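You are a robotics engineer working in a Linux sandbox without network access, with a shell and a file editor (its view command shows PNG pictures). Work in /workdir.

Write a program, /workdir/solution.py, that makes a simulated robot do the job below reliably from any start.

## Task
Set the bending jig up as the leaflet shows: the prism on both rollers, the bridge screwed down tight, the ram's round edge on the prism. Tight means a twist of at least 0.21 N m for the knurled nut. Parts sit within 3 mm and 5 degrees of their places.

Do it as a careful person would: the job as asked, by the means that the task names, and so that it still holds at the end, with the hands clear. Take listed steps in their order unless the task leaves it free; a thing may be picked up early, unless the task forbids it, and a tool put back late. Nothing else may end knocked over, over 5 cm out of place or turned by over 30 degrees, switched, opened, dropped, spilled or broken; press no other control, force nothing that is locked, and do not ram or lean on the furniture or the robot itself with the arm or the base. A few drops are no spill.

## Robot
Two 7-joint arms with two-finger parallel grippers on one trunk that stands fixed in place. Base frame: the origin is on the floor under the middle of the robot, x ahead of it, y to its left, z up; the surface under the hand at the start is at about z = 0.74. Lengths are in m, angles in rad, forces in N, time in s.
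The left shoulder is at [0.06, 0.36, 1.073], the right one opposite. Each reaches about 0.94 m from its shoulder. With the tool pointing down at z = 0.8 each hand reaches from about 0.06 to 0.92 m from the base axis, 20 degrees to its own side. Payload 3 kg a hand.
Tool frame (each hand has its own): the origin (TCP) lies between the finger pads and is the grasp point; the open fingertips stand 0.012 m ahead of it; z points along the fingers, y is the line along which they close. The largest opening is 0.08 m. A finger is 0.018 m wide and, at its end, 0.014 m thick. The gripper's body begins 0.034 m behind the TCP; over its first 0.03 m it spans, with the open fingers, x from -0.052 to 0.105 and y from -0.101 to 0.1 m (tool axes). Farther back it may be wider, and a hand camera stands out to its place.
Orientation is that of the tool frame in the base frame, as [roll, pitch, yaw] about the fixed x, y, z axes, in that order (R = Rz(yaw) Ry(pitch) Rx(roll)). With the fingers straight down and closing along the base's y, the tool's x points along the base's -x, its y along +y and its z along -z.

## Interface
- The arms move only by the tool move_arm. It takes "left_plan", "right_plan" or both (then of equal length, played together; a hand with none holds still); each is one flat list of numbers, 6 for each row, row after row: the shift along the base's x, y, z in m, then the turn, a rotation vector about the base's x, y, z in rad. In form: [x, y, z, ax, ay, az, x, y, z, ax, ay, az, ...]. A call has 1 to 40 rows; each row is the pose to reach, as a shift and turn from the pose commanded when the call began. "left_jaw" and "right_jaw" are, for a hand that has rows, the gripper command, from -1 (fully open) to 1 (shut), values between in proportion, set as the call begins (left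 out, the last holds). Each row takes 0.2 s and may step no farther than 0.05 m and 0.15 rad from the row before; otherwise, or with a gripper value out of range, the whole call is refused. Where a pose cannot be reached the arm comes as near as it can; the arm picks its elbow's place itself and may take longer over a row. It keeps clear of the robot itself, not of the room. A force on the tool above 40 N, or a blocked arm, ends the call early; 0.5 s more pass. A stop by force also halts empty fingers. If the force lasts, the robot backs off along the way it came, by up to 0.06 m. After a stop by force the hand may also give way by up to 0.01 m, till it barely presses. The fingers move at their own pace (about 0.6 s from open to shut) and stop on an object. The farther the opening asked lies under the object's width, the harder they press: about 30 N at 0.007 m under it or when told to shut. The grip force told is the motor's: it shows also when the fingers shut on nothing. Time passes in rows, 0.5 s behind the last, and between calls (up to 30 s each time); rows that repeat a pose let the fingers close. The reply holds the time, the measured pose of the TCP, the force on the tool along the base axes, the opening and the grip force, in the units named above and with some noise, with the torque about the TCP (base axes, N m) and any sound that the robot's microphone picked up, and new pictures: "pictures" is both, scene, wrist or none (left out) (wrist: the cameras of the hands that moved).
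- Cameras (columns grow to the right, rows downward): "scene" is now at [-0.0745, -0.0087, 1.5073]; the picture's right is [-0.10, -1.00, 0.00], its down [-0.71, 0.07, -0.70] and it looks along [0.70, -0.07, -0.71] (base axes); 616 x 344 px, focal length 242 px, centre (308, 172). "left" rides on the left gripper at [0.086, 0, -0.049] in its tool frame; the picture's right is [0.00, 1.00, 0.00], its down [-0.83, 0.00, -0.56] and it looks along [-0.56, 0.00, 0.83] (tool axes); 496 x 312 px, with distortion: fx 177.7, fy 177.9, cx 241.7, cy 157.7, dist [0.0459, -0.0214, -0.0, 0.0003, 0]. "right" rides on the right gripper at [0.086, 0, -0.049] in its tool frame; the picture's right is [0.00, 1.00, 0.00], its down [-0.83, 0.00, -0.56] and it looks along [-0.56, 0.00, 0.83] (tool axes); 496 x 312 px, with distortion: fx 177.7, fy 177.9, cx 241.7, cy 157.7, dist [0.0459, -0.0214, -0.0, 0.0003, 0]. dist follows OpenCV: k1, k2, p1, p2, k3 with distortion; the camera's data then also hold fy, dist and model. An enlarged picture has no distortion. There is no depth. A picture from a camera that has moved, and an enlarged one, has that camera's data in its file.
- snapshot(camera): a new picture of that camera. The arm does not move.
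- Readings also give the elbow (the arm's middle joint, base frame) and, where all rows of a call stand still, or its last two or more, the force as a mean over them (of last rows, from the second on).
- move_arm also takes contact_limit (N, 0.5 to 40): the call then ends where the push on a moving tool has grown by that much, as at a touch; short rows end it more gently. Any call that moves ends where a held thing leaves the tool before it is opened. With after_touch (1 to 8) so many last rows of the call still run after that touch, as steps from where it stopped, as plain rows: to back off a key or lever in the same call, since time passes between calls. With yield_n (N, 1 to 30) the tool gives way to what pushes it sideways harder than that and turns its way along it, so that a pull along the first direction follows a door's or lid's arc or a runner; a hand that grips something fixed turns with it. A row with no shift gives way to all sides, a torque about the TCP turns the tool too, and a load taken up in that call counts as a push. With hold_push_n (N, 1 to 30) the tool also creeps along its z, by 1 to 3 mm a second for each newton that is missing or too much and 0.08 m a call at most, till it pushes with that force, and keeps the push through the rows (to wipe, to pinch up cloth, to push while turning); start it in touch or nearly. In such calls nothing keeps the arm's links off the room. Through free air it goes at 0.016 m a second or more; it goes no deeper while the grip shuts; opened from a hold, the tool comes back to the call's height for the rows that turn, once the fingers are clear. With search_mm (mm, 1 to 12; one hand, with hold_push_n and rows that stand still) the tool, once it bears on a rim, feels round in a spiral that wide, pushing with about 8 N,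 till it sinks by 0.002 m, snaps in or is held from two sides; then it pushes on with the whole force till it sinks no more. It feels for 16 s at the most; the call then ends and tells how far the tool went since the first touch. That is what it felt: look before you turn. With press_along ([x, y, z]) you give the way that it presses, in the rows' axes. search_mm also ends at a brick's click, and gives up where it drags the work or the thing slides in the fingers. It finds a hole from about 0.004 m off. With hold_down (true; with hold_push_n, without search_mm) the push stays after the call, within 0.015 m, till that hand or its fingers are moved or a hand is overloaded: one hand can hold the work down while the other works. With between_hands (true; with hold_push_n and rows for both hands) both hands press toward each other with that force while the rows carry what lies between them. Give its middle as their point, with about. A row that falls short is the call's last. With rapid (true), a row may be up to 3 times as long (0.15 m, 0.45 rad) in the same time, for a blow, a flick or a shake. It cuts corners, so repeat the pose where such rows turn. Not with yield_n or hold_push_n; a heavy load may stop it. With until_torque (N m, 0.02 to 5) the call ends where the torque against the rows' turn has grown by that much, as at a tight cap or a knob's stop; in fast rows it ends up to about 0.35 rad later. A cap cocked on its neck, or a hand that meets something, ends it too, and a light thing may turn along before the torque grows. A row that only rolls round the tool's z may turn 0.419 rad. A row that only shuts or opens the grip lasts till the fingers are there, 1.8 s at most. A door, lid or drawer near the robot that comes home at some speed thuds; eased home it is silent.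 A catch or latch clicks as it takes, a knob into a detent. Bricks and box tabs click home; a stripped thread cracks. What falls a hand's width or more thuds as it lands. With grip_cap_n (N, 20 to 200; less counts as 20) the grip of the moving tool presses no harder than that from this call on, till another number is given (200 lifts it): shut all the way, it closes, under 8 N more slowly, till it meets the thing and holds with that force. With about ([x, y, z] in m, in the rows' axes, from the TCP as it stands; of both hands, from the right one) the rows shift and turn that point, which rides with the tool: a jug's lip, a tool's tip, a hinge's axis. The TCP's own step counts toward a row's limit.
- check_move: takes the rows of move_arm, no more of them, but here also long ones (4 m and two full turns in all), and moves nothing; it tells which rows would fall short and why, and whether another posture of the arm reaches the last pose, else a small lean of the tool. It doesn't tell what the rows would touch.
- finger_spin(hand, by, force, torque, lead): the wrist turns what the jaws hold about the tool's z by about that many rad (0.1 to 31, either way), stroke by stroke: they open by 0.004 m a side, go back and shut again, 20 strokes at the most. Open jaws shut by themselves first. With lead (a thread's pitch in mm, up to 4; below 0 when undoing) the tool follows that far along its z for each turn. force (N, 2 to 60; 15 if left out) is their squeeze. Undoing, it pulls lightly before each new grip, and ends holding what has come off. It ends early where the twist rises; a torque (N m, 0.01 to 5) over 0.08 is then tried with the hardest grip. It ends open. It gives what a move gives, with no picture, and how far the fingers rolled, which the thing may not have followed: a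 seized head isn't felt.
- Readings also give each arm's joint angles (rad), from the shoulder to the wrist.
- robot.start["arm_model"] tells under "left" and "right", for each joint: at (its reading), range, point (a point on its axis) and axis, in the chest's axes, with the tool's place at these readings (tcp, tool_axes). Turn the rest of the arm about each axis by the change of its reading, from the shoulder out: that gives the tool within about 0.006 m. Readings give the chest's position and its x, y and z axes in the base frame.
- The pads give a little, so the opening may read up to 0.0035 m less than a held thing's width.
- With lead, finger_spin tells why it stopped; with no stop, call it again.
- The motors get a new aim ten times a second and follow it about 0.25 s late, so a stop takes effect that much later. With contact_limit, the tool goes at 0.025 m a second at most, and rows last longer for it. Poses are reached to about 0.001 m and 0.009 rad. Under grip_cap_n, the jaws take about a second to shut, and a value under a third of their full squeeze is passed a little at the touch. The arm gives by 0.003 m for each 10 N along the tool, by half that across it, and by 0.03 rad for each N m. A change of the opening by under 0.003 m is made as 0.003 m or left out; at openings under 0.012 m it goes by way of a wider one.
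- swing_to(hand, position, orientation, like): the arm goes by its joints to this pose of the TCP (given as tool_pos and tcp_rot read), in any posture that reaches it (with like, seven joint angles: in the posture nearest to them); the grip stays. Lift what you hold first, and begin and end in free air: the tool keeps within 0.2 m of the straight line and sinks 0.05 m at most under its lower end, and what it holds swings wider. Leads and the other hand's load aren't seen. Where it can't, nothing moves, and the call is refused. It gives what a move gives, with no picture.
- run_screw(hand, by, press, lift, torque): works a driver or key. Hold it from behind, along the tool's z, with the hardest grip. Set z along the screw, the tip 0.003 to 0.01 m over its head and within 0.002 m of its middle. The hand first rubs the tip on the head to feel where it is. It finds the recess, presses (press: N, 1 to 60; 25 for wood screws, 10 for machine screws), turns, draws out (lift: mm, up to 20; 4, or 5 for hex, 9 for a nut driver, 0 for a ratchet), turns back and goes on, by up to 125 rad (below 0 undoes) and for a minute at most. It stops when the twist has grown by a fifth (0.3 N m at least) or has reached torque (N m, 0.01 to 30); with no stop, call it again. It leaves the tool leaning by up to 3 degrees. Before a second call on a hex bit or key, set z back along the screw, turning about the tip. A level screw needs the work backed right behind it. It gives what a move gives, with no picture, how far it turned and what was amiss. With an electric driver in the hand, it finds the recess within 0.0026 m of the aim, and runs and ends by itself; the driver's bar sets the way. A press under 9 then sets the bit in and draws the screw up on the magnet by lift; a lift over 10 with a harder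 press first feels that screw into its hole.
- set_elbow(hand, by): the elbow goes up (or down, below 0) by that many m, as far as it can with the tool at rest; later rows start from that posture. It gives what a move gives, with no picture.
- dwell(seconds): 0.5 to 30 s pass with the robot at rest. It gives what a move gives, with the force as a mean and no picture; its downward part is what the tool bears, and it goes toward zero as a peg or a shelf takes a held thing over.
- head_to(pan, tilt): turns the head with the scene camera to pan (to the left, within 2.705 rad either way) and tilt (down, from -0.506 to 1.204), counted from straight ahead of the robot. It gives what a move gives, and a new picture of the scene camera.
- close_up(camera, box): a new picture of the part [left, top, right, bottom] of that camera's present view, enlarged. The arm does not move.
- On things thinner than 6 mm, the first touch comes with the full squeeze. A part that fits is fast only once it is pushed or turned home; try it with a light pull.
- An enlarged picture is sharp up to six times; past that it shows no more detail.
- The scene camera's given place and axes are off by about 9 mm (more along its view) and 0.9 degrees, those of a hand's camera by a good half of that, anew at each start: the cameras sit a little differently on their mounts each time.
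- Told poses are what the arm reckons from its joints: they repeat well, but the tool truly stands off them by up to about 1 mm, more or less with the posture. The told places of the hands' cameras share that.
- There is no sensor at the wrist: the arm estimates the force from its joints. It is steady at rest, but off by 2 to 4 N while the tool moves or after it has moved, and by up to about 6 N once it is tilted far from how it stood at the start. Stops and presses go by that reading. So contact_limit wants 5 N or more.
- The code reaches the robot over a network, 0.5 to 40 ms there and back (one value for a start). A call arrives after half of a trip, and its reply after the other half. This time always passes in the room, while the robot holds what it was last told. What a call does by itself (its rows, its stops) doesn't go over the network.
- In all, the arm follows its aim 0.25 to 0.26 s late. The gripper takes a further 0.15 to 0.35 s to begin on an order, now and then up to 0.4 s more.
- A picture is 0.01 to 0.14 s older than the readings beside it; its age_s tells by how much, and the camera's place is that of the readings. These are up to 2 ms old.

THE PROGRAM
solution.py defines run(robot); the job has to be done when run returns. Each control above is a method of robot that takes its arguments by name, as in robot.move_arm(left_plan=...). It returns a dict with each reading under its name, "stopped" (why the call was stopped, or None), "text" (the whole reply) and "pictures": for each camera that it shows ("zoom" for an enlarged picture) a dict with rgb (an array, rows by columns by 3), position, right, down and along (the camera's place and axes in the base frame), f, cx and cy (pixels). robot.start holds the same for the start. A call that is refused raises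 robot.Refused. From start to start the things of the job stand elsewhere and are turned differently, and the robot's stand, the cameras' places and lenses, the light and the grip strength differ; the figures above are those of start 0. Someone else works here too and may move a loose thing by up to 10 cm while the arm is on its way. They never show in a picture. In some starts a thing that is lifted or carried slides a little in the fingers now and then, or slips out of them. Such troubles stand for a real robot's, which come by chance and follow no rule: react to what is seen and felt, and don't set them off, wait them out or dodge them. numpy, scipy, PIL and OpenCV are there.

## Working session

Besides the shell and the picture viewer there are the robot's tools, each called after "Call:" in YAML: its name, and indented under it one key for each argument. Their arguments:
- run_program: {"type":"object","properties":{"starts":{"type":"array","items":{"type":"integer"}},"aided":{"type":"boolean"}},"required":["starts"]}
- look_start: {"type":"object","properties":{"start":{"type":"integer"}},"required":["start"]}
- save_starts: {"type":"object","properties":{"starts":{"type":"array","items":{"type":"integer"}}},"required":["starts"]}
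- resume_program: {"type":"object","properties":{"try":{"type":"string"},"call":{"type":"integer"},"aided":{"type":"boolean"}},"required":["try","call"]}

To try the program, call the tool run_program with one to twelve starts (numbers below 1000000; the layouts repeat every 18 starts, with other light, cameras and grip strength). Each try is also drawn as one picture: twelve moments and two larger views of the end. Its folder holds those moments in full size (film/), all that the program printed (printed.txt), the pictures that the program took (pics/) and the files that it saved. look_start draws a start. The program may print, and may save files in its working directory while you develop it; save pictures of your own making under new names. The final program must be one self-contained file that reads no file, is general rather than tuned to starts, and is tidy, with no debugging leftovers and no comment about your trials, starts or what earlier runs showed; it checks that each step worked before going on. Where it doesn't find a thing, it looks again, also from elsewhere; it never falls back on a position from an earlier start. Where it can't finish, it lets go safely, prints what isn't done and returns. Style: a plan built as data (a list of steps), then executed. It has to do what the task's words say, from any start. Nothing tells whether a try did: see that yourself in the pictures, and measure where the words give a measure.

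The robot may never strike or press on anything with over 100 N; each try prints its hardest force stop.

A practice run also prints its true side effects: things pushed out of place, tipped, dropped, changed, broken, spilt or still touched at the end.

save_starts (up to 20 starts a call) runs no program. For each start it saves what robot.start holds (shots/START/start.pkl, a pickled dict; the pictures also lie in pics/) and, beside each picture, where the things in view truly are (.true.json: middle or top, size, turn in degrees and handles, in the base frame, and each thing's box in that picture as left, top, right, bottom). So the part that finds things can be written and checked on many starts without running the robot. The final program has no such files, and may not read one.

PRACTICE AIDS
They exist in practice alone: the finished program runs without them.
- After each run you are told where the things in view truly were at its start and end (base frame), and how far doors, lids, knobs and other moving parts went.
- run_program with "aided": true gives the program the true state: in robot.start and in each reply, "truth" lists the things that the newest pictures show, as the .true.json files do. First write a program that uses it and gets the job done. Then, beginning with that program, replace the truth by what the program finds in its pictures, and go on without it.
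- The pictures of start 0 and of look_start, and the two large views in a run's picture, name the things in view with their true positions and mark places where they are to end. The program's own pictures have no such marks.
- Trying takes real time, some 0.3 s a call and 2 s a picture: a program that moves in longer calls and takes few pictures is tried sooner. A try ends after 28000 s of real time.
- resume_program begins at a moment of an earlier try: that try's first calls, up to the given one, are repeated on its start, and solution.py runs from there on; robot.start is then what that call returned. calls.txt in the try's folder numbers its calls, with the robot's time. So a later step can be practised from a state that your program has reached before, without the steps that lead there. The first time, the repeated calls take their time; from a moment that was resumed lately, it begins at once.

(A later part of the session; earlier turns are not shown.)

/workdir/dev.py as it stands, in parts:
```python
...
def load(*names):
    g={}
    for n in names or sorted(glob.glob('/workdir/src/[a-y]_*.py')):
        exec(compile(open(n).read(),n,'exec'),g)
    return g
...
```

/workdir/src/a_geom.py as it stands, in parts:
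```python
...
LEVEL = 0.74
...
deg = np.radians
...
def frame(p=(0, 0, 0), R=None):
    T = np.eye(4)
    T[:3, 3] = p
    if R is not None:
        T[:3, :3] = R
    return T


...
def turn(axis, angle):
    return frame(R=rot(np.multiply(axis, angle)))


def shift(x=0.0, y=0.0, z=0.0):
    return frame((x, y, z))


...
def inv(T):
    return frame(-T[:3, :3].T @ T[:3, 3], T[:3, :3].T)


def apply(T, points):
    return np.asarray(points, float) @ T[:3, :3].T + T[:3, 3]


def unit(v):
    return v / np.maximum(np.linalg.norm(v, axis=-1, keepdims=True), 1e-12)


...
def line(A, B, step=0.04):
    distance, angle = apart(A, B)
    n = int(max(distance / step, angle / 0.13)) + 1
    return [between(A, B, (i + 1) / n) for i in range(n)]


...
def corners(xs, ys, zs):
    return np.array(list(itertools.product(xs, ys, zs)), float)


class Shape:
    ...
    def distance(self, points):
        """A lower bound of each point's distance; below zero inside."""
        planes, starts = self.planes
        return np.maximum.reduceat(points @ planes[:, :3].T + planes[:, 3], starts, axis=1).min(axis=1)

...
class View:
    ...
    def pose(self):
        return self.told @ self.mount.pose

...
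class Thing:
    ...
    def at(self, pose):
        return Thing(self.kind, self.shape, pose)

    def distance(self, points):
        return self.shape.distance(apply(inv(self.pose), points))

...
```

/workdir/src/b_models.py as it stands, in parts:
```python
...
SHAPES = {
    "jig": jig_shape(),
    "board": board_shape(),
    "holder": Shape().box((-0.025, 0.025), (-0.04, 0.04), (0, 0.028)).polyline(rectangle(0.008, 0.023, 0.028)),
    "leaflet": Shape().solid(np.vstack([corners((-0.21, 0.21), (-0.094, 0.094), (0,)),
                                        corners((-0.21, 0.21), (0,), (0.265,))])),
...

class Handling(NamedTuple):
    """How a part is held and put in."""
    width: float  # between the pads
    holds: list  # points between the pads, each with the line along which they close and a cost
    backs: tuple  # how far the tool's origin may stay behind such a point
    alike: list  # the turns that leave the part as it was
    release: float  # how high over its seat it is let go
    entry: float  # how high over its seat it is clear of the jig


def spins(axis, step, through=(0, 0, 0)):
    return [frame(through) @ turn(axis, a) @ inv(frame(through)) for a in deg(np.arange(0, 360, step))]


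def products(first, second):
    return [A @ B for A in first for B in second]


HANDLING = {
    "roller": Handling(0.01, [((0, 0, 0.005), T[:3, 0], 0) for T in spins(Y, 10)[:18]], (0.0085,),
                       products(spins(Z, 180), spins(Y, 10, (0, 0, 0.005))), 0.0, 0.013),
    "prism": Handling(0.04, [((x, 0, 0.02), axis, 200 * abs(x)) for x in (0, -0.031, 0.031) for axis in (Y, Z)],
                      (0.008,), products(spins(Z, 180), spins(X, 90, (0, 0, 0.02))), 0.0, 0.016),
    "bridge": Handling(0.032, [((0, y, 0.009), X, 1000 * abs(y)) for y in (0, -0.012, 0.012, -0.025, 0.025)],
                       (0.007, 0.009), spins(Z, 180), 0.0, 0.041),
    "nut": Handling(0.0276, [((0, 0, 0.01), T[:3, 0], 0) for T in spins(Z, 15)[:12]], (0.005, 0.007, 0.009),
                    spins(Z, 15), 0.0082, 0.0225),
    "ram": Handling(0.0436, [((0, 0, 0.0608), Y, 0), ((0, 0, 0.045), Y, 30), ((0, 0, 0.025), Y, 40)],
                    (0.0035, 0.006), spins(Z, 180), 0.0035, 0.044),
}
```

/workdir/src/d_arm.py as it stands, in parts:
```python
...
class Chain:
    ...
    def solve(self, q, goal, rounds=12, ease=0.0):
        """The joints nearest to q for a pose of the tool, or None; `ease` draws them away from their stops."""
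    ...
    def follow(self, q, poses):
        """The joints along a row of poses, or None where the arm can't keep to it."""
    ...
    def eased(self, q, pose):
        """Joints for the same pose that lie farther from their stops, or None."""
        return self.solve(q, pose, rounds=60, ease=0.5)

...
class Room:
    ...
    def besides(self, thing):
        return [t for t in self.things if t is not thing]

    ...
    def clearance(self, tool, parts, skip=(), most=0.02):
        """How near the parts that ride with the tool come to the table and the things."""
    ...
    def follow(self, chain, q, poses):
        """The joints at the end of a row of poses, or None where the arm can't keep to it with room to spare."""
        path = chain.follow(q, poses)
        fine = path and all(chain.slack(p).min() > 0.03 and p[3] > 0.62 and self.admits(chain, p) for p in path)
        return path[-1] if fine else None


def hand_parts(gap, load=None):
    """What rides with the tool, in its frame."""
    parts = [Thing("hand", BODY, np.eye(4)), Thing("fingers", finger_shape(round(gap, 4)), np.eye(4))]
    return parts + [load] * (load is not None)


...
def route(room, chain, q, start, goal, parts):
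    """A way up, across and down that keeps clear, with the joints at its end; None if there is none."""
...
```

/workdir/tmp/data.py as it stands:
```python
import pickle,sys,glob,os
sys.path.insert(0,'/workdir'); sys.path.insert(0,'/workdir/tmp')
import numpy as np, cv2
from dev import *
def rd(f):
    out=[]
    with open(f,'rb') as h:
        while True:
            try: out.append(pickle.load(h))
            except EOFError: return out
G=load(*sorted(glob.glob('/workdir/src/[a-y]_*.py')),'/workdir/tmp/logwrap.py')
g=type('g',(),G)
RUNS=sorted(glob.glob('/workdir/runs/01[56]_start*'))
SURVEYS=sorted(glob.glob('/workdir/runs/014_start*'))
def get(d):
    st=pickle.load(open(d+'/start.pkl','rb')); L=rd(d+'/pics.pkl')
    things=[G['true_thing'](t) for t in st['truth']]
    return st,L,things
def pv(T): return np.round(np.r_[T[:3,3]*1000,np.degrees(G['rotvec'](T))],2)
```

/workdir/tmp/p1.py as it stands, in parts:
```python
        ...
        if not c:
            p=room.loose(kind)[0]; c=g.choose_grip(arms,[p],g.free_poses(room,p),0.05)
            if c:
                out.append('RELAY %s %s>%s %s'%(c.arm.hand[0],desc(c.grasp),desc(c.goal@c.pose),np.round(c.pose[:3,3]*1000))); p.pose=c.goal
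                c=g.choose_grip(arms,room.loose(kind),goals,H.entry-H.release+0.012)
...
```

```bash
cd /workdir && python3 - <<'E'
s=open('src/b_models.py').read()
a=s.index("class Handling(")
s=s[:a]+'''class Handling(NamedTuple):
    """How a part is held and put in."""
    holds: list  # points between the pads, each with the line along which they close and the part's width there
    makeshifts: list  # more of them, only good for moving it on the table
    back: float  # how far the tool's origin stays behind such a point
    alike: list  # the turns that leave the part as it was
    release: float  # how high over its seat it is let go
    entry: float  # how high over its seat it is clear of the jig


def spins(axis, step, through=(0, 0, 0)):
    return np.array([frame(through) @ turn(axis, a) @ inv(frame(through)) for a in deg(np.arange(0, 360, step))])


def products(first, second):
    return (np.asarray(first)[:, None] @ np.asarray(second)[None]).reshape(-1, 4, 4)


HANDLING = {
    "roller": Handling([((0, 0, 0.005), T[:3, 0], 0.01) for T in spins(Y, 10)[:18]], [],
                       0.0085, products(spins(Z, 180), spins(Y, 10, (0, 0, 0.005))), 0.0, 0.013),
    "prism": Handling([((x, 0, 0.02), Y, 0.04) for x in (-0.031, 0.031)], [((0, 0, 0.02), Y, 0.04)],
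                      0.008, spins(Z, 180), 0.0, 0.016),
    "bridge": Handling([((0, y, 0.009), X, 0.032) for y in (0, -0.012, 0.012)],
                       [((0, y, 0.009), X, 0.032) for y in (-0.03, 0.03)], 0.007, spins(Z, 180), 0.0, 0.041),
    "nut": Handling([((0, 0, 0.01), T[:3, 0], 0.0276) for T in spins(Z, 15)[:12]], [],
                    0.005, spins(Z, 15), 0.0082, 0.0225),
    "ram": Handling([((0, 0, 0.0608), Y, 0.0436)],
                    [((0, 0, z), Y, 0.0436) for z in (0.025, 0.042)] + [((0, y, 0.031), Z, 0.062) for y in (-0.019, 0.019)],
                    0.0035, spins(Z, 180), 0.0035, 0.044),
}
'''
open('src/b_models.py','w').write(s)
E
cat > src/e_choose.py <<'E'


# ---------------------------------------------------------------- choosing grips

HOVER, LONGEST = 0.07, 0.712


class Grip(NamedTuple):
    arm: Arm
    part: Thing
    pose: np.ndarray  # of the tool, in the part's frame
    width: float
    opening: float = 0.0
    goal: np.ndarray = None  # the part's pose when it is let go

    @property
    def grasp(self):
        return self.part.pose @ self.pose


@lru_cache
def grip_poses(kind, rough):
    """Poses of the tool in a part's frame, with their costs and the part's widths; rough ones may sit askew."""
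    handling, poses, costs, widths = HANDLING[kind], [], [], []
    rolls, yaws = ((0, -9, 9, -18, 18), (0, -15, 15, -30, 30)) if rough else ((0,), (0,))
    sits = list(itertools.product(rolls, yaws[:1] if kind == "nut" else yaws, (0, 0.002, 0.004)))
    askew = [turn(X, deg(roll)) @ turn(Z, deg(yaw)) @ shift(z=-handling.back - more) for roll, yaw, more in sits]
    for (point, axis, width), sign in itertools.product(handling.holds + handling.makeshifts * rough, (1, -1)):
        z = -Z if abs(axis[2]) < 1e-6 else np.cross(axis, Y)
        approaches = frame(point, np.column_stack([np.cross(sign * axis, z), sign * axis, z])) @ spins(Y, 5 + 5 * rough)
        poses.append(products(approaches, askew))
        off_middle = 600 * np.linalg.norm(point - SHAPES[kind].middle)
        costs += [off_middle + abs(roll) + abs(yaw) + 3000 * more for roll, yaw, more in sits] * len(approaches)
        widths += [width] * len(poses[-1])
    return np.vstack(poses), np.array(costs), np.array(widths)


def pinches(grip):
    """Whether both pads come down far enough beside the part to take it."""
    x, y, z = apply(inv(grip.pose), grip.part.shape.skin).T
    y = y[(np.abs(x) < 0.0075) & (z < 0.0095) & (z > -0.0055)]
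    return len(y) > 0 and min(y.max(), -y.min()) > 0.44 * grip.width


def awkwardness(arm, poses, steepest=50):
    """A cost for each of some poses of the tool: its lean in degrees, with more for a long reach or a far turn."""
    lean = np.degrees(np.arccos(np.clip(-poses[:, 2, 2], -1, 1)))
    span, way = arm.chain.span(poses), poses[:, :3, 3] - arm.chain.shoulder
    outward = (unit(way[:, :2]) * poses[:, :2, 0]).sum(axis=1)
    cost = lean * (1 if steepest < 60 else 0.2) + 400 * np.maximum(span - 0.67, 0) + 8 * (1 + outward)
    return np.where((lean < steepest) & (span < LONGEST), cost - 30 * arm.side * way[:, 1], np.inf)


def placing_costs(arm, load, goals):
    """The ram lies flat and is put in upright, so for that the hand has to lie level."""
    return awkwardness(arm, goals @ inv(load.pose), 112 if load.kind == "ram" and goals[0, 2, 2] > 0.9 else 50)


def placings(arm, load, width, goals, skip=()):
    """Each (cost, goal) at which the hand has room to let go of its load, the cheapest first."""
    costs = placing_costs(arm, load, goals)
    for k in np.argsort(costs)[:16]:
        if np.isfinite(costs[k]):
            room = arm.room.clearance(goals[k] @ inv(load.pose), hand_parts(width + 0.008), skip, 0.004)
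            if room > 0.001:
                yield costs[k] + 3000 * (0.004 - room), goals[k]


def arrives(arm, q, start, end, rise, parts):
    """The joints with which the arm gets from a pose of the tool to over another and down to it, or None."""
    over = shift(z=rise) @ end
    for posture in (q, arm.chain.eased(q, start)):
        way = posture is not None and route(arm.room, arm.chain, posture, start, over, parts)
        there = arm.room.follow(arm.chain, way[1], line(over, end, 0.02)) if way else None
        if there is not None:
            return there
    return None


def workable(grip, rise):
    """Whether the arm can come down on the part, and then bring it to its goal."""
    arm, over, hand = grip.arm, shift(z=HOVER) @ grip.grasp, hand_parts(grip.opening)
    if min(arm.room.clearance(T, hand, most=0.002) for T in line(over, grip.grasp, 0.012)) < 0.0012:
        return False
    q = arrives(arm, arm.q, arm.pose, grip.grasp, HOVER, hand)
    q = None if q is None else arm.chain.solve(q, over)
    if q is None:
        return False
    things, arm.room.things = arm.room.things, arm.room.besides(grip.part)
    q = arrives(arm, q, over, grip.goal @ grip.pose, rise, hand_parts(grip.width, grip.part.at(inv(grip.pose))))
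    arm.room.things = things
    return q is not None


def choose_grip(arms, parts, goals, rise, rough=False):
    """The best way to take one of the parts and bring it to one of the goals, or None."""
    options, order, tips = [], itertools.count(), corners((-0.0088, 0.0088), (-1, 1), (0.012,))
    for arm, part in itertools.product(arms, parts):
        poses, costs, widths = grip_poses(part.kind, rough)
        grasps = part.pose @ poses
        lowest = grasps[:, 2, 3] + grasps[:, 2, :3] ** [1, 1, 1] @ (0, 0, 0.012) - np.abs(grasps[:, 2, 0]) * 0.0088
        lowest -= np.abs(grasps[:, 2, 1]) * (widths / 2 + 0.019)
        astray = np.minimum(np.linalg.norm(grasps[:, :3, :3] - arm.pose[:3, :3], axis=(1, 2)), 1)
        hovering = np.linalg.norm(arm.pose[:3, 3] - part.middle) < 2 * HOVER
        costs = costs + awkwardness(arm, grasps) + (20 * astray if hovering else 25)
        for k in np.flatnonzero(np.isfinite(costs) & (lowest > LEVEL + 0.0012)):
            least = placing_costs(arm, part.at(inv(poses[k])), goals).min()
            if np.isfinite(least):
                options.append((costs[k] + least, next(order), costs[k], Grip(arm, part, poses[k], widths[k])))
    heapq.heapify(options)
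    patience = 60
    while options and patience:
        _, _, cost, grip = heapq.heappop(options)
        if grip.goal is not None:
            if workable(grip, rise):
                return grip
            patience -= 1
        elif pinches(grip):
            arm, extras = grip.arm, (0.02, 0.01, 0.035) if rough else (0.02, 0.01)
            room, opening = max(((arm.room.clearance(grip.grasp, hand_parts(opening), most=0.004), opening)
                                 for opening in np.minimum(grip.width + np.array(extras), 0.08)),
                                key=lambda o: o[0] + 0.1 * min(o[1], grip.width + 0.02))
            cost += 3000 * (0.004 - room) + 500 * abs(opening - grip.width - 0.02)
            ends = placings(arm, grip.part.at(inv(grip.pose)), grip.width, goals, [grip.part])
            for more, goal in itertools.islice(ends, 2 * int(room > 0.0012)):
                heapq.heappush(options, (cost + more, next(order), cost, grip._replace(opening=opening, goal=goal)))
    return None


def free_poses(room, part):
    """Poses in which a part lies, or all but lies, on a free spot of the table that is near at hand."""
    low, high = np.maximum(room.area[0] + 0.1, (0.42, -0.34)), np.minimum(room.area[1] - 0.1, (0.64, 0.34))
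    spots = corners(np.arange(low[0], high[0], 0.02), np.arange(low[1], high[1], 0.02), (LEVEL + 0.01,))
    space = np.min([thing.distance(spots) for thing in room.besides(part)], axis=0)
    spot = spots[np.argmax(np.minimum(space, 0.13) - 0.1 * np.linalg.norm(spots - part.middle, axis=1))]
    yaws = deg(np.arange(90, 271, 15) if part.kind == "ram" else np.arange(0, 360, 15))
    lies = [shift(*spot[:2], LEVEL) @ turn(Z, yaw) @ LIES[part.kind][0][0] for yaw in yaws]
    return products(lies, spins(Z, 180 if part.kind == "ram" else 360))
E
sed -i 's/grasps\[:, 2, :3\] \*\* \[1, 1, 1\] @ (0, 0, 0.012)/0.012 * grasps[:, 2, 2]/; s/options, order, tips = \[\], itertools.count(), corners.*/options, order = [], itertools.count()/' src/e_choose.py
cd tmp && sed -i 's/g.free_poses(room,p),0.05)/g.free_poses(room,p),0.05,True)/; s/np.round(c.pose\[:3,3\]\*1000)))/np.round(c.pose[:3,3]*1000))+" op%.0f ax%s"%(c.opening*1000,np.round(c.pose[:3,1],2)))/' p1.py && export OMP_NUM_THREADS=1 && (timeout 550 python3 p1.py 4 5 6 7 11 > a.out & timeout 550 python3 p1.py 12 13 14 15; wait; cat a.out)
```

```text
12 STUCK [ 0.933 -0.233  0.75 ] | ram NONE
13 RELAY r -39/0>30/0 [ 0.  0. 16.] op67 ax[0.87 0.5  0.  ] | bri r -0/0>-0/0
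14 RELAY r 88/9>15/9 [ -2. -12.  20.] op52 ax[-0.99  0.   -0.16] | bri r 15/0>0/0
15 STUCK [ 0.811 -0.046  0.747] | nut NONE
4 STUCK [ 0.792 -0.03   0.75 ] | ram NONE
5 STUCK [ 0.88  -0.119  0.749] | bri NONE
6 
7 RELAY r 60/6>90/6 [-6.  0. 42.] op64 ax[0. 1. 0.] | ram r -90/0>-90/85
11 RELAY l -68/9>-45/9 [ 0.  1. 28.] op60 ax[ 0.   -0.99  0.16] | pri l -45/0>-90/0
```

```bash
cd /workdir; ls; ls src tmp; wc -l src/*
```

```text
base_dev.py
dev.py
exp.sh
mont.py
pics
runs
shots
solution.py
src
start0
tmp
src:
a_geom.py
b_models.py
c_find.py
d_arm.py
e_choose.py

tmp:
a.out
c1.py
c2.py
col.pkl
d1.out
d1.py
d2.py
d3.py
d4.py
d5.py
d6.py
d7.py
data.py
e1.py
e2.py
e3.py
e4.py
e5.py
exp_base.py
fing.py
fing2.py
ims.pkl
jigfit.py
kin.py
kin2.py
kin3.py
lay.py
logwrap.py
m.png
m0.pkl
m2.png
mounts.pkl
mr0.pkl
p1.py
parts.py
setup.pkl
show.py
si.py
tri.py
v1.py
v2.py
w1.py
worlds.pkl
  430 src/a_geom.py
  136 src/b_models.py
  187 src/c_find.py
  273 src/d_arm.py
  138 src/e_choose.py
 1164 total
```

```bash
cd /workdir; cat src/a_geom.py
```

```text
import heapq
import itertools
from functools import cached_property, lru_cache
from typing import NamedTuple

import cv2
import numpy as np
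from scipy.optimize import least_squares
from scipy.spatial import ConvexHull
from scipy.spatial.transform import Rotation

HANDS = ("left", "right")
X, Y, Z = np.eye(3)
LEVEL = 0.74
RANGE = np.array([[0.2, -0.62], [1.12, 0.62]])
deg = np.radians


# ---------------------------------------------------------------- frames

def frame(p=(0, 0, 0), R=None):
    T = np.eye(4)
    T[:3, 3] = p
    if R is not None:
        T[:3, :3] = R
    return T


def rot(vector):
    return cv2.Rodrigues(np.asarray(vector, float))[0]


def rotvec(R):
    return Rotation.from_matrix(R[:3, :3]).as_rotvec()


def turn(axis, angle):
    return frame(R=rot(np.multiply(axis, angle)))


def shift(x=0.0, y=0.0, z=0.0):
    return frame((x, y, z))


def twist(v):
    return frame(v[:3], rot(v[3:]))


def inv(T):
    return frame(-T[:3, :3].T @ T[:3, 3], T[:3, :3].T)


def apply(T, points):
    return np.asarray(points, float) @ T[:3, :3].T + T[:3, 3]


def unit(v):
    return v / np.maximum(np.linalg.norm(v, axis=-1, keepdims=True), 1e-12)


def heading(v):
    return np.arctan2(v[1], v[0])


def angle_between(a, b):
    return np.arccos(np.clip(unit(a) @ unit(b), -1, 1))


def apart(A, B):
    """Distance and angle between two frames."""
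    return np.linalg.norm(A[:3, 3] - B[:3, 3]), np.linalg.norm(rotvec(A[:3, :3] @ B[:3, :3].T))


def between(A, B, s):
    w = rotvec(B[:3, :3] @ A[:3, :3].T)
    return frame(A[:3, 3] + s * (B[:3, 3] - A[:3, 3]), rot(s * w) @ A[:3, :3])


DOWN = frame(R=np.diag([-1.0, 1.0, -1.0]))


def tool_pose(p, yaw=0.0, lean=(0, 0, 0)):
    """The tool with its fingers down, leant by a rotation vector and then turned about the vertical."""
    return frame(p, rot(yaw * Z) @ rot(lean)) @ DOWN


def yaw_and_lean(T):
    R = (T @ DOWN)[:3, :3]
    lean = unit(np.cross(Z, R[:, 2])) * angle_between(Z, R[:, 2])
    yaw = heading((rot(-lean) @ R)[:, 0])
    return yaw, rot(-yaw * Z) @ lean


def line(A, B, step=0.04):
    distance, angle = apart(A, B)
    n = int(max(distance / step, angle / 0.13)) + 1
    return [between(A, B, (i + 1) / n) for i in range(n)]


def raised(T, z):
    return shift(z=z - T[2, 3]) @ T


# ---------------------------------------------------------------- shapes

def ring(radius, z, n=16):
    a = np.arange(n) * 2 * np.pi / n
    return np.c_[radius * np.cos(a), radius * np.sin(a), np.full(n, z)]


def corners(xs, ys, zs):
    return np.array(list(itertools.product(xs, ys, zs)), float)


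class Shape:
    """Convex solids, which hide and collide, and the lines that a camera sees of them."""

    def __init__(self):
        self.solids, self.tips, self.lines, self.seams, self.circles, self.cones = [], [], [], [], [], []

    def solid(self, points, drawn=True):
        hull = ConvexHull(points)
        _, first, face = np.unique(np.round(hull.equations, 5) + 0.0, axis=0, return_index=True,
                                   return_inverse=True)
        self.solids.append((hull.equations[first], hull.points[hull.simplices]))
        self.tips.append(hull.points[hull.vertices])
        for i, (corner, others) in enumerate(zip(hull.simplices, hull.neighbors)):
            for k, j in enumerate(others):
                ends, normals = hull.points[np.delete(corner, k)], hull.equations[[i, j], :3]
                if drawn and j > i and normals[0] @ normals[1] < 0.8:
                    self.lines.append(ends)
                elif drawn and j > i and normals[0] @ normals[1] < 0.999:
                    self.seams.append((ends, normals))
        return self

    def box(self, xs, ys, zs, drawn=True):
        return self.solid(corners(xs, ys, zs), drawn)

    def round(self, profile, at=np.eye(4), drawn=True, rims=None):
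        """A convex solid of revolution about the z of `at`, from (radius, z) pairs."""
        self.solid(apply(at, np.vstack([ring(r, z) for r, z in profile])), False)
        if drawn:
            self.circles += [(at, r, z) for i, (r, z) in enumerate(profile) if rims is None or i in rims]
            self.cones += [(at, a[0], a[1], b[1]) for a, b in zip(profile, profile[1:]) if a[0] == b[0]]
        return self

    def circle(self, radius, z, at=np.eye(4)):
        self.circles.append((at, radius, z))
        return self

    def polyline(self, points):
        self.lines += [np.array(pair, float) for pair in zip(points, points[1:])]
        return self

    @cached_property
    def vertices(self):
        return np.vstack(self.tips)

    @cached_property
    def bounds(self):
        return np.array([self.vertices.min(axis=0), self.vertices.max(axis=0)])

    @cached_property
    def middle(self):
        return self.bounds.mean(axis=0)

    @cached_property
    def hull(self):
        return corners(*self.bounds.T)

    @cached_property
    def planes(self):
        sizes = [len(p) for p, _ in self.solids]
        return np.vstack([p for p, _ in self.solids]), np.cumsum([0] + sizes[:-1])

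    @cached_property
    def skin(self):
        """Points all over the surface."""
        points, step = [], max(0.003, np.ptp(self.bounds, axis=0).max() / 50)
        for a, b, c in np.vstack([t for _, t in self.solids]):
            a, b, c = max(((a, b, c), (b, c, a), (c, a, b)), key=lambda t: -np.linalg.norm(t[1] - t[2]))
            nu, nv = (int(np.linalg.norm(d) / step * 1.5) + 2 for d in (b - a, c - b))
            u, v = np.mgrid[0:1:nu * 1j, 0:1:nv * 1j].reshape(2, -1, 1)
            points.append(a + u * (b - a) + u * v * (c - b))
        points = np.vstack(points)
        return np.vstack([self.vertices, points[np.unique(np.round(points / step), axis=0, return_index=True)[1]]])

    def distance(self, points):
        """A lower bound of each point's distance; below zero inside."""
        planes, starts = self.planes
        return np.maximum.reduceat(points @ planes[:, :3].T + planes[:, 3], starts, axis=1).min(axis=1)

    def hides(self, eye, points, inset=0.0004):
        """Which points have a solid between them and the eye."""
        planes, starts = self.planes
        near = planes[:, :3] @ eye + planes[:, 3] + inset
        far = points @ planes[:, :3].T + planes[:, 3] + inset
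        t = near / np.where(near == far, 1e-12, near - far)
        enter = np.where(near > 0, np.where(far > 0, 2.0, t), 0.0)
        leave = np.where((near <= 0) & (far > 0), t, 1.0)
        return (np.maximum.reduceat(enter, starts, axis=1) < np.minimum.reduceat(leave, starts, axis=1)).any(axis=1)

    def outline(self, eye, step):
        """Points and directions of the lines that are seen from the eye."""
        lines, points, ways = list(self.lines), [], []
        lines += [ends for ends, normals in self.seams if np.prod(normals @ (eye - ends[0])) < 0]
        for at, r, z0, z1 in self.cones:
            e = apply(inv(at), eye)
            spread = np.arccos(min(1.0, r / max(np.hypot(e[0], e[1]), 1e-9)))
            for a in (heading(e) - spread, heading(e) + spread):
                lines.append(apply(at, [[r * np.cos(a), r * np.sin(a), z] for z in (z0, z1)]))
        for a, b in lines:
            n = int(np.linalg.norm(b - a) / step)
            points.append(a + (b - a) * (np.arange(n)[:, None] + 0.5) / max(n, 1))
            ways.append(np.tile(unit(b - a), (n, 1)))
        for at, r, z in self.circles:
            rim = ring(r, z, max(6, int(2 * np.pi * r / step)))
            points.append(apply(at, rim))
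            ways.append(unit(np.cross(Z, rim)) @ at[:3, :3].T)
        points, ways = np.vstack(points), np.vstack(ways)
        seen = ~self.hides(eye, points) if self.solids else np.ones(len(points), bool)
        return points[seen], ways[seen]


# ---------------------------------------------------------------- pictures

class Mount:
    """How a camera truly sits, against its told place, and the tint that it gives the table."""

    def __init__(self):
        self.pose, self.table = np.eye(4), np.zeros(3)


class View:
    """A picture with its camera's geometry."""

    def __init__(self, picture, mount):
        self.rgb = np.asarray(picture["rgb"])
        self.smooth = cv2.GaussianBlur(self.rgb.astype(np.float32), (0, 0), 0.7)
        axes = np.column_stack([picture[k] for k in ("right", "down", "along")])
        self.told = frame(picture["position"], Rotation.from_matrix(axes).as_matrix())
        self.mount, self.tool, self.hand = mount, None, []
        self.focal = np.array([picture["f"], picture.get("fy", picture["f"])])
        self.centre = np.array([picture["cx"], picture["cy"]]) - 0.5
        self.dist = picture.get("dist", (0.0, 0.0))[:2]
        self.size = np.array(self.rgb.shape[1::-1])

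    @property
    def pose(self):
        return self.told @ self.mount.pose

    def project(self, points):
        q = apply(inv(self.pose), points)
        xy = q[..., :2] / np.maximum(q[..., 2:], 1e-3)
        r2 = np.minimum((xy ** 2).sum(axis=-1, keepdims=True), 3.0)
        return xy * (1 + self.dist[0] * r2 + self.dist[1] * r2 ** 2) * self.focal + self.centre

    def rays(self, pixels):
        bent = xy = (np.asarray(pixels, float) - self.centre) / self.focal
        for _ in range(6):
            r2 = np.minimum((xy ** 2).sum(axis=-1, keepdims=True), 3.0)
            xy = bent / (1 + self.dist[0] * r2 + self.dist[1] * r2 ** 2)
        return np.concatenate([xy, np.ones_like(xy[..., :1])], axis=-1) @ self.pose[:3, :3].T

    def on_level(self, pixels, z):
        rays, eye = self.rays(pixels), self.pose[:3, 3]
        return eye + rays * (z - eye[2]) / np.minimum(rays[..., 2:], -1e-3)

    def inside(self, pixels, border=2):
        return ((pixels > border) & (pixels < self.size - 1 - border)).all(axis=-1)

    def tints(self, pixels):
        """Red and blue against green, and brightness: all as logarithms, and against the table's."""
        light = np.log(self.sample(pixels) + 2)
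        return light @ np.array([[1, 0, 1 / 3], [-1, -1, 1 / 3], [0, 1, 1 / 3]]) - self.mount.table

    def pixel_size(self, point):
        return max(apply(inv(self.pose), point)[2], 0.03) / self.focal[0]

    def sample(self, pixels, image=None):
        flat = pixels.astype(np.float32).reshape(len(pixels), -1, 2)
        image = self.smooth if image is None else image
        values = cv2.remap(image, flat, None, cv2.INTER_LINEAR, borderMode=cv2.BORDER_REPLICATE)
        return values.reshape(pixels.shape[:-1] + image.shape[2:])


class Camera:
    def __init__(self, robot, name):
        self.robot, self.name, self.mount = robot, name, Mount()
        self.whole = View(robot.start["pictures"][name], self.mount)
        pixels = self.whole.project(corners(np.linspace(*RANGE[:, 0], 60), np.linspace(*RANGE[:, 1], 100), (LEVEL,)))
        tints = self.whole.tints(pixels[self.whole.inside(pixels)])
        pallor = tints[:, 0] + tints[:, 1]
        self.mount.table = np.median(tints[pallor < np.percentile(pallor, 15) + 0.05], axis=0)

    def take(self, points=None, told=None):
        """A new picture: all that the camera sees, or enlarged round the points."""
        if points is None:
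            return View(self.robot.snapshot(camera=self.name)["pictures"][self.name], self.mount)
        if told is not None:
            self.whole.told = told
        full = self.whole.size
        pixels = np.clip(self.whole.project(points), 0, full)
        size = full * np.clip(((np.ptp(pixels, axis=0) + 8) / full).max(), 1 / 5, 1)
        corner = np.clip((pixels.min(axis=0) + pixels.max(axis=0) - size) / 2, 0, full - size)
        box = [int(round(v)) for v in (*corner, *(corner + size))]
        return View(self.robot.close_up(camera=self.name, box=box)["pictures"]["zoom"], self.mount)


class Thing:
    def __init__(self, kind, shape, pose):
        self.kind, self.shape, self.pose, self.seat = kind, shape, pose, None

    @property
    def place(self):
        return self.pose[:3, 3]

    @property
    def middle(self):
        return apply(self.pose, self.shape.middle)

    @property
    def hull(self):
        return apply(self.pose, self.shape.hull)

    def at(self, pose):
        return Thing(self.kind, self.shape, pose)

    def distance(self, points):
        return self.shape.distance(apply(inv(self.pose), points))

    def hides(self, eye, points, inset=-0.001):
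        back = inv(self.pose)
        return self.shape.hides(apply(back, eye), apply(back, points), inset)


class Edges:
    """A thing's lines in a view, and the picture's steps of colour across them."""

    def __init__(self, view, thing, reach, screens=(), spacing=5):
        self.view, self.thing = view, thing
        eye = view.pose[:3, 3]
        self.scale = view.pixel_size(thing.place)
        points, ways = thing.shape.outline(apply(inv(thing.pose), eye), spacing * self.scale)
        world = apply(thing.pose, points)
        pixels = view.project(world)
        along = view.project(apply(thing.pose, points + 1e-4 * ways)) - pixels
        keep = view.inside(pixels, 3) & (np.linalg.norm(along, axis=1) > 0.25e-4 / self.scale)
        if thing.kind == "ram":
            keep &= world[:, 2] > LEVEL + 0.008  # steel mirrors the table, so its lowest lines don't show
        for screen in screens:
            if screen is not thing and keep.any():
                keep[keep] = ~screen.hides(eye, world[keep])
        self.points, self.pixels, along = points[keep], pixels[keep], unit(along[keep])
        self.normals = along[:, ::-1] * (1, -1)
        self.reach = int(np.clip(reach / self.scale, 3, 120))
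        self.steps = np.zeros((0, 2 * self.reach + 1))
        if keep.any():
            across = np.arange(-self.reach - 1, self.reach + 2)[None, :, None] * self.normals[:, None]
            colour = sum(view.sample(self.pixels[:, None] + across + k * along[:, None]) for k in (-1.5, 0, 1.5)) / 3
            light = 40 + colour.mean(axis=2)
            change = np.linalg.norm(colour[:, 2:] - colour[:, :-2], axis=2) / light[:, 1:-1]
            self.steps = change / (change + 0.1)

    def offsets(self):
        """How far each line has moved across itself since the picture was sampled, in pixels."""
        moved = self.view.project(apply(self.thing.pose, self.points)) - self.pixels
        return (moved * self.normals).sum(axis=1)

    def nearest(self, offsets, width):
        """The likeliest step near each offset, and its weight."""
        s = self.steps
        peak = (s[:, 1:-1] >= s[:, :-2]) & (s[:, 1:-1] > s[:, 2:]) & (s[:, 1:-1] > 0.25)
        bend = np.minimum(s[:, :-2] - 2 * s[:, 1:-1] + s[:, 2:], -1e-6)
        where = np.arange(1 - self.reach, self.reach) + np.clip(0.5 * (s[:, :-2] - s[:, 2:]) / bend, -0.5, 0.5)
        weight = peak * s[:, 1:-1] ** 2 / (1 + ((where - offsets[:, None]) / width) ** 2) ** 2
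        best = np.arange(len(s)), weight.argmax(axis=1)
        return where[best], weight[best]

    def support(self):
        """The share of the lines that the picture bears out."""
        if not len(self.points):
            return 0.0
        offsets, width = self.offsets(), max(1.2, 0.0005 / self.scale)
        where, weight = self.nearest(offsets, width)
        return float(np.mean((weight > 0) & (np.abs(where - offsets) < width)))


class Freedom:
    """Ways in which a pose may change: twists in the frame `about`, scaled to what is expected."""

    def __init__(self, owner, spread, about=None):
        self.owner, self.first = owner, owner.pose.copy()
        self.about = self.first if about is None else about
        self.twists = np.diag(np.asarray(spread, float))[np.flatnonzero(spread)]
        self.value = np.zeros(len(self.twists))

    def set(self, value):
        self.value = np.array(value, float)
        self.owner.pose = self.about @ twist(self.value @ self.twists) @ inv(self.about) @ self.first


def slopes(edges, freedoms):
    """The offsets of all lines, and how they change with each freedom."""
    base, columns = np.concatenate([e.offsets() for e in edges]), []
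    for freedom in freedoms:
        value = freedom.value
        for step in 0.01 * np.eye(len(value)):
            freedom.set(value + step)
            columns.append((np.concatenate([e.offsets() for e in edges]) - base) / 0.01)
        freedom.set(value)
    return base, np.column_stack(columns)


def fit(pairs, freedoms, widths=(0.002, 0.001, 0.0005, 0.0003)):
    """Moves the poses till the lines of each (view, thing, screens) lie on the picture's; gives their support."""
    for width in widths:
        edges = [Edges(view, thing, 3 * width, screens) for view, thing, screens in pairs]
        used = [e for e in edges if len(e.points)]
        for _ in range(4 if used else 0):
            base, J = slopes(used, freedoms)
            parts = np.split(base, np.cumsum([len(e.points) for e in used])[:-1])
            found = [e.nearest(o, max(0.8, width / e.scale)) for e, o in zip(used, parts)]
            where, weight = (np.concatenate(v) for v in zip(*found))
            value = np.concatenate([f.value for f in freedoms])
            JW = J.T * weight * 0.1
            value += np.linalg.solve(JW @ J + np.eye(len(value)), JW @ (where - base) - value)
            for f, v in zip(freedoms, np.split(value, np.cumsum([len(f.value) for f in freedoms])[:-1])):
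                f.set(v)
    return [e.support() for e in edges]
```

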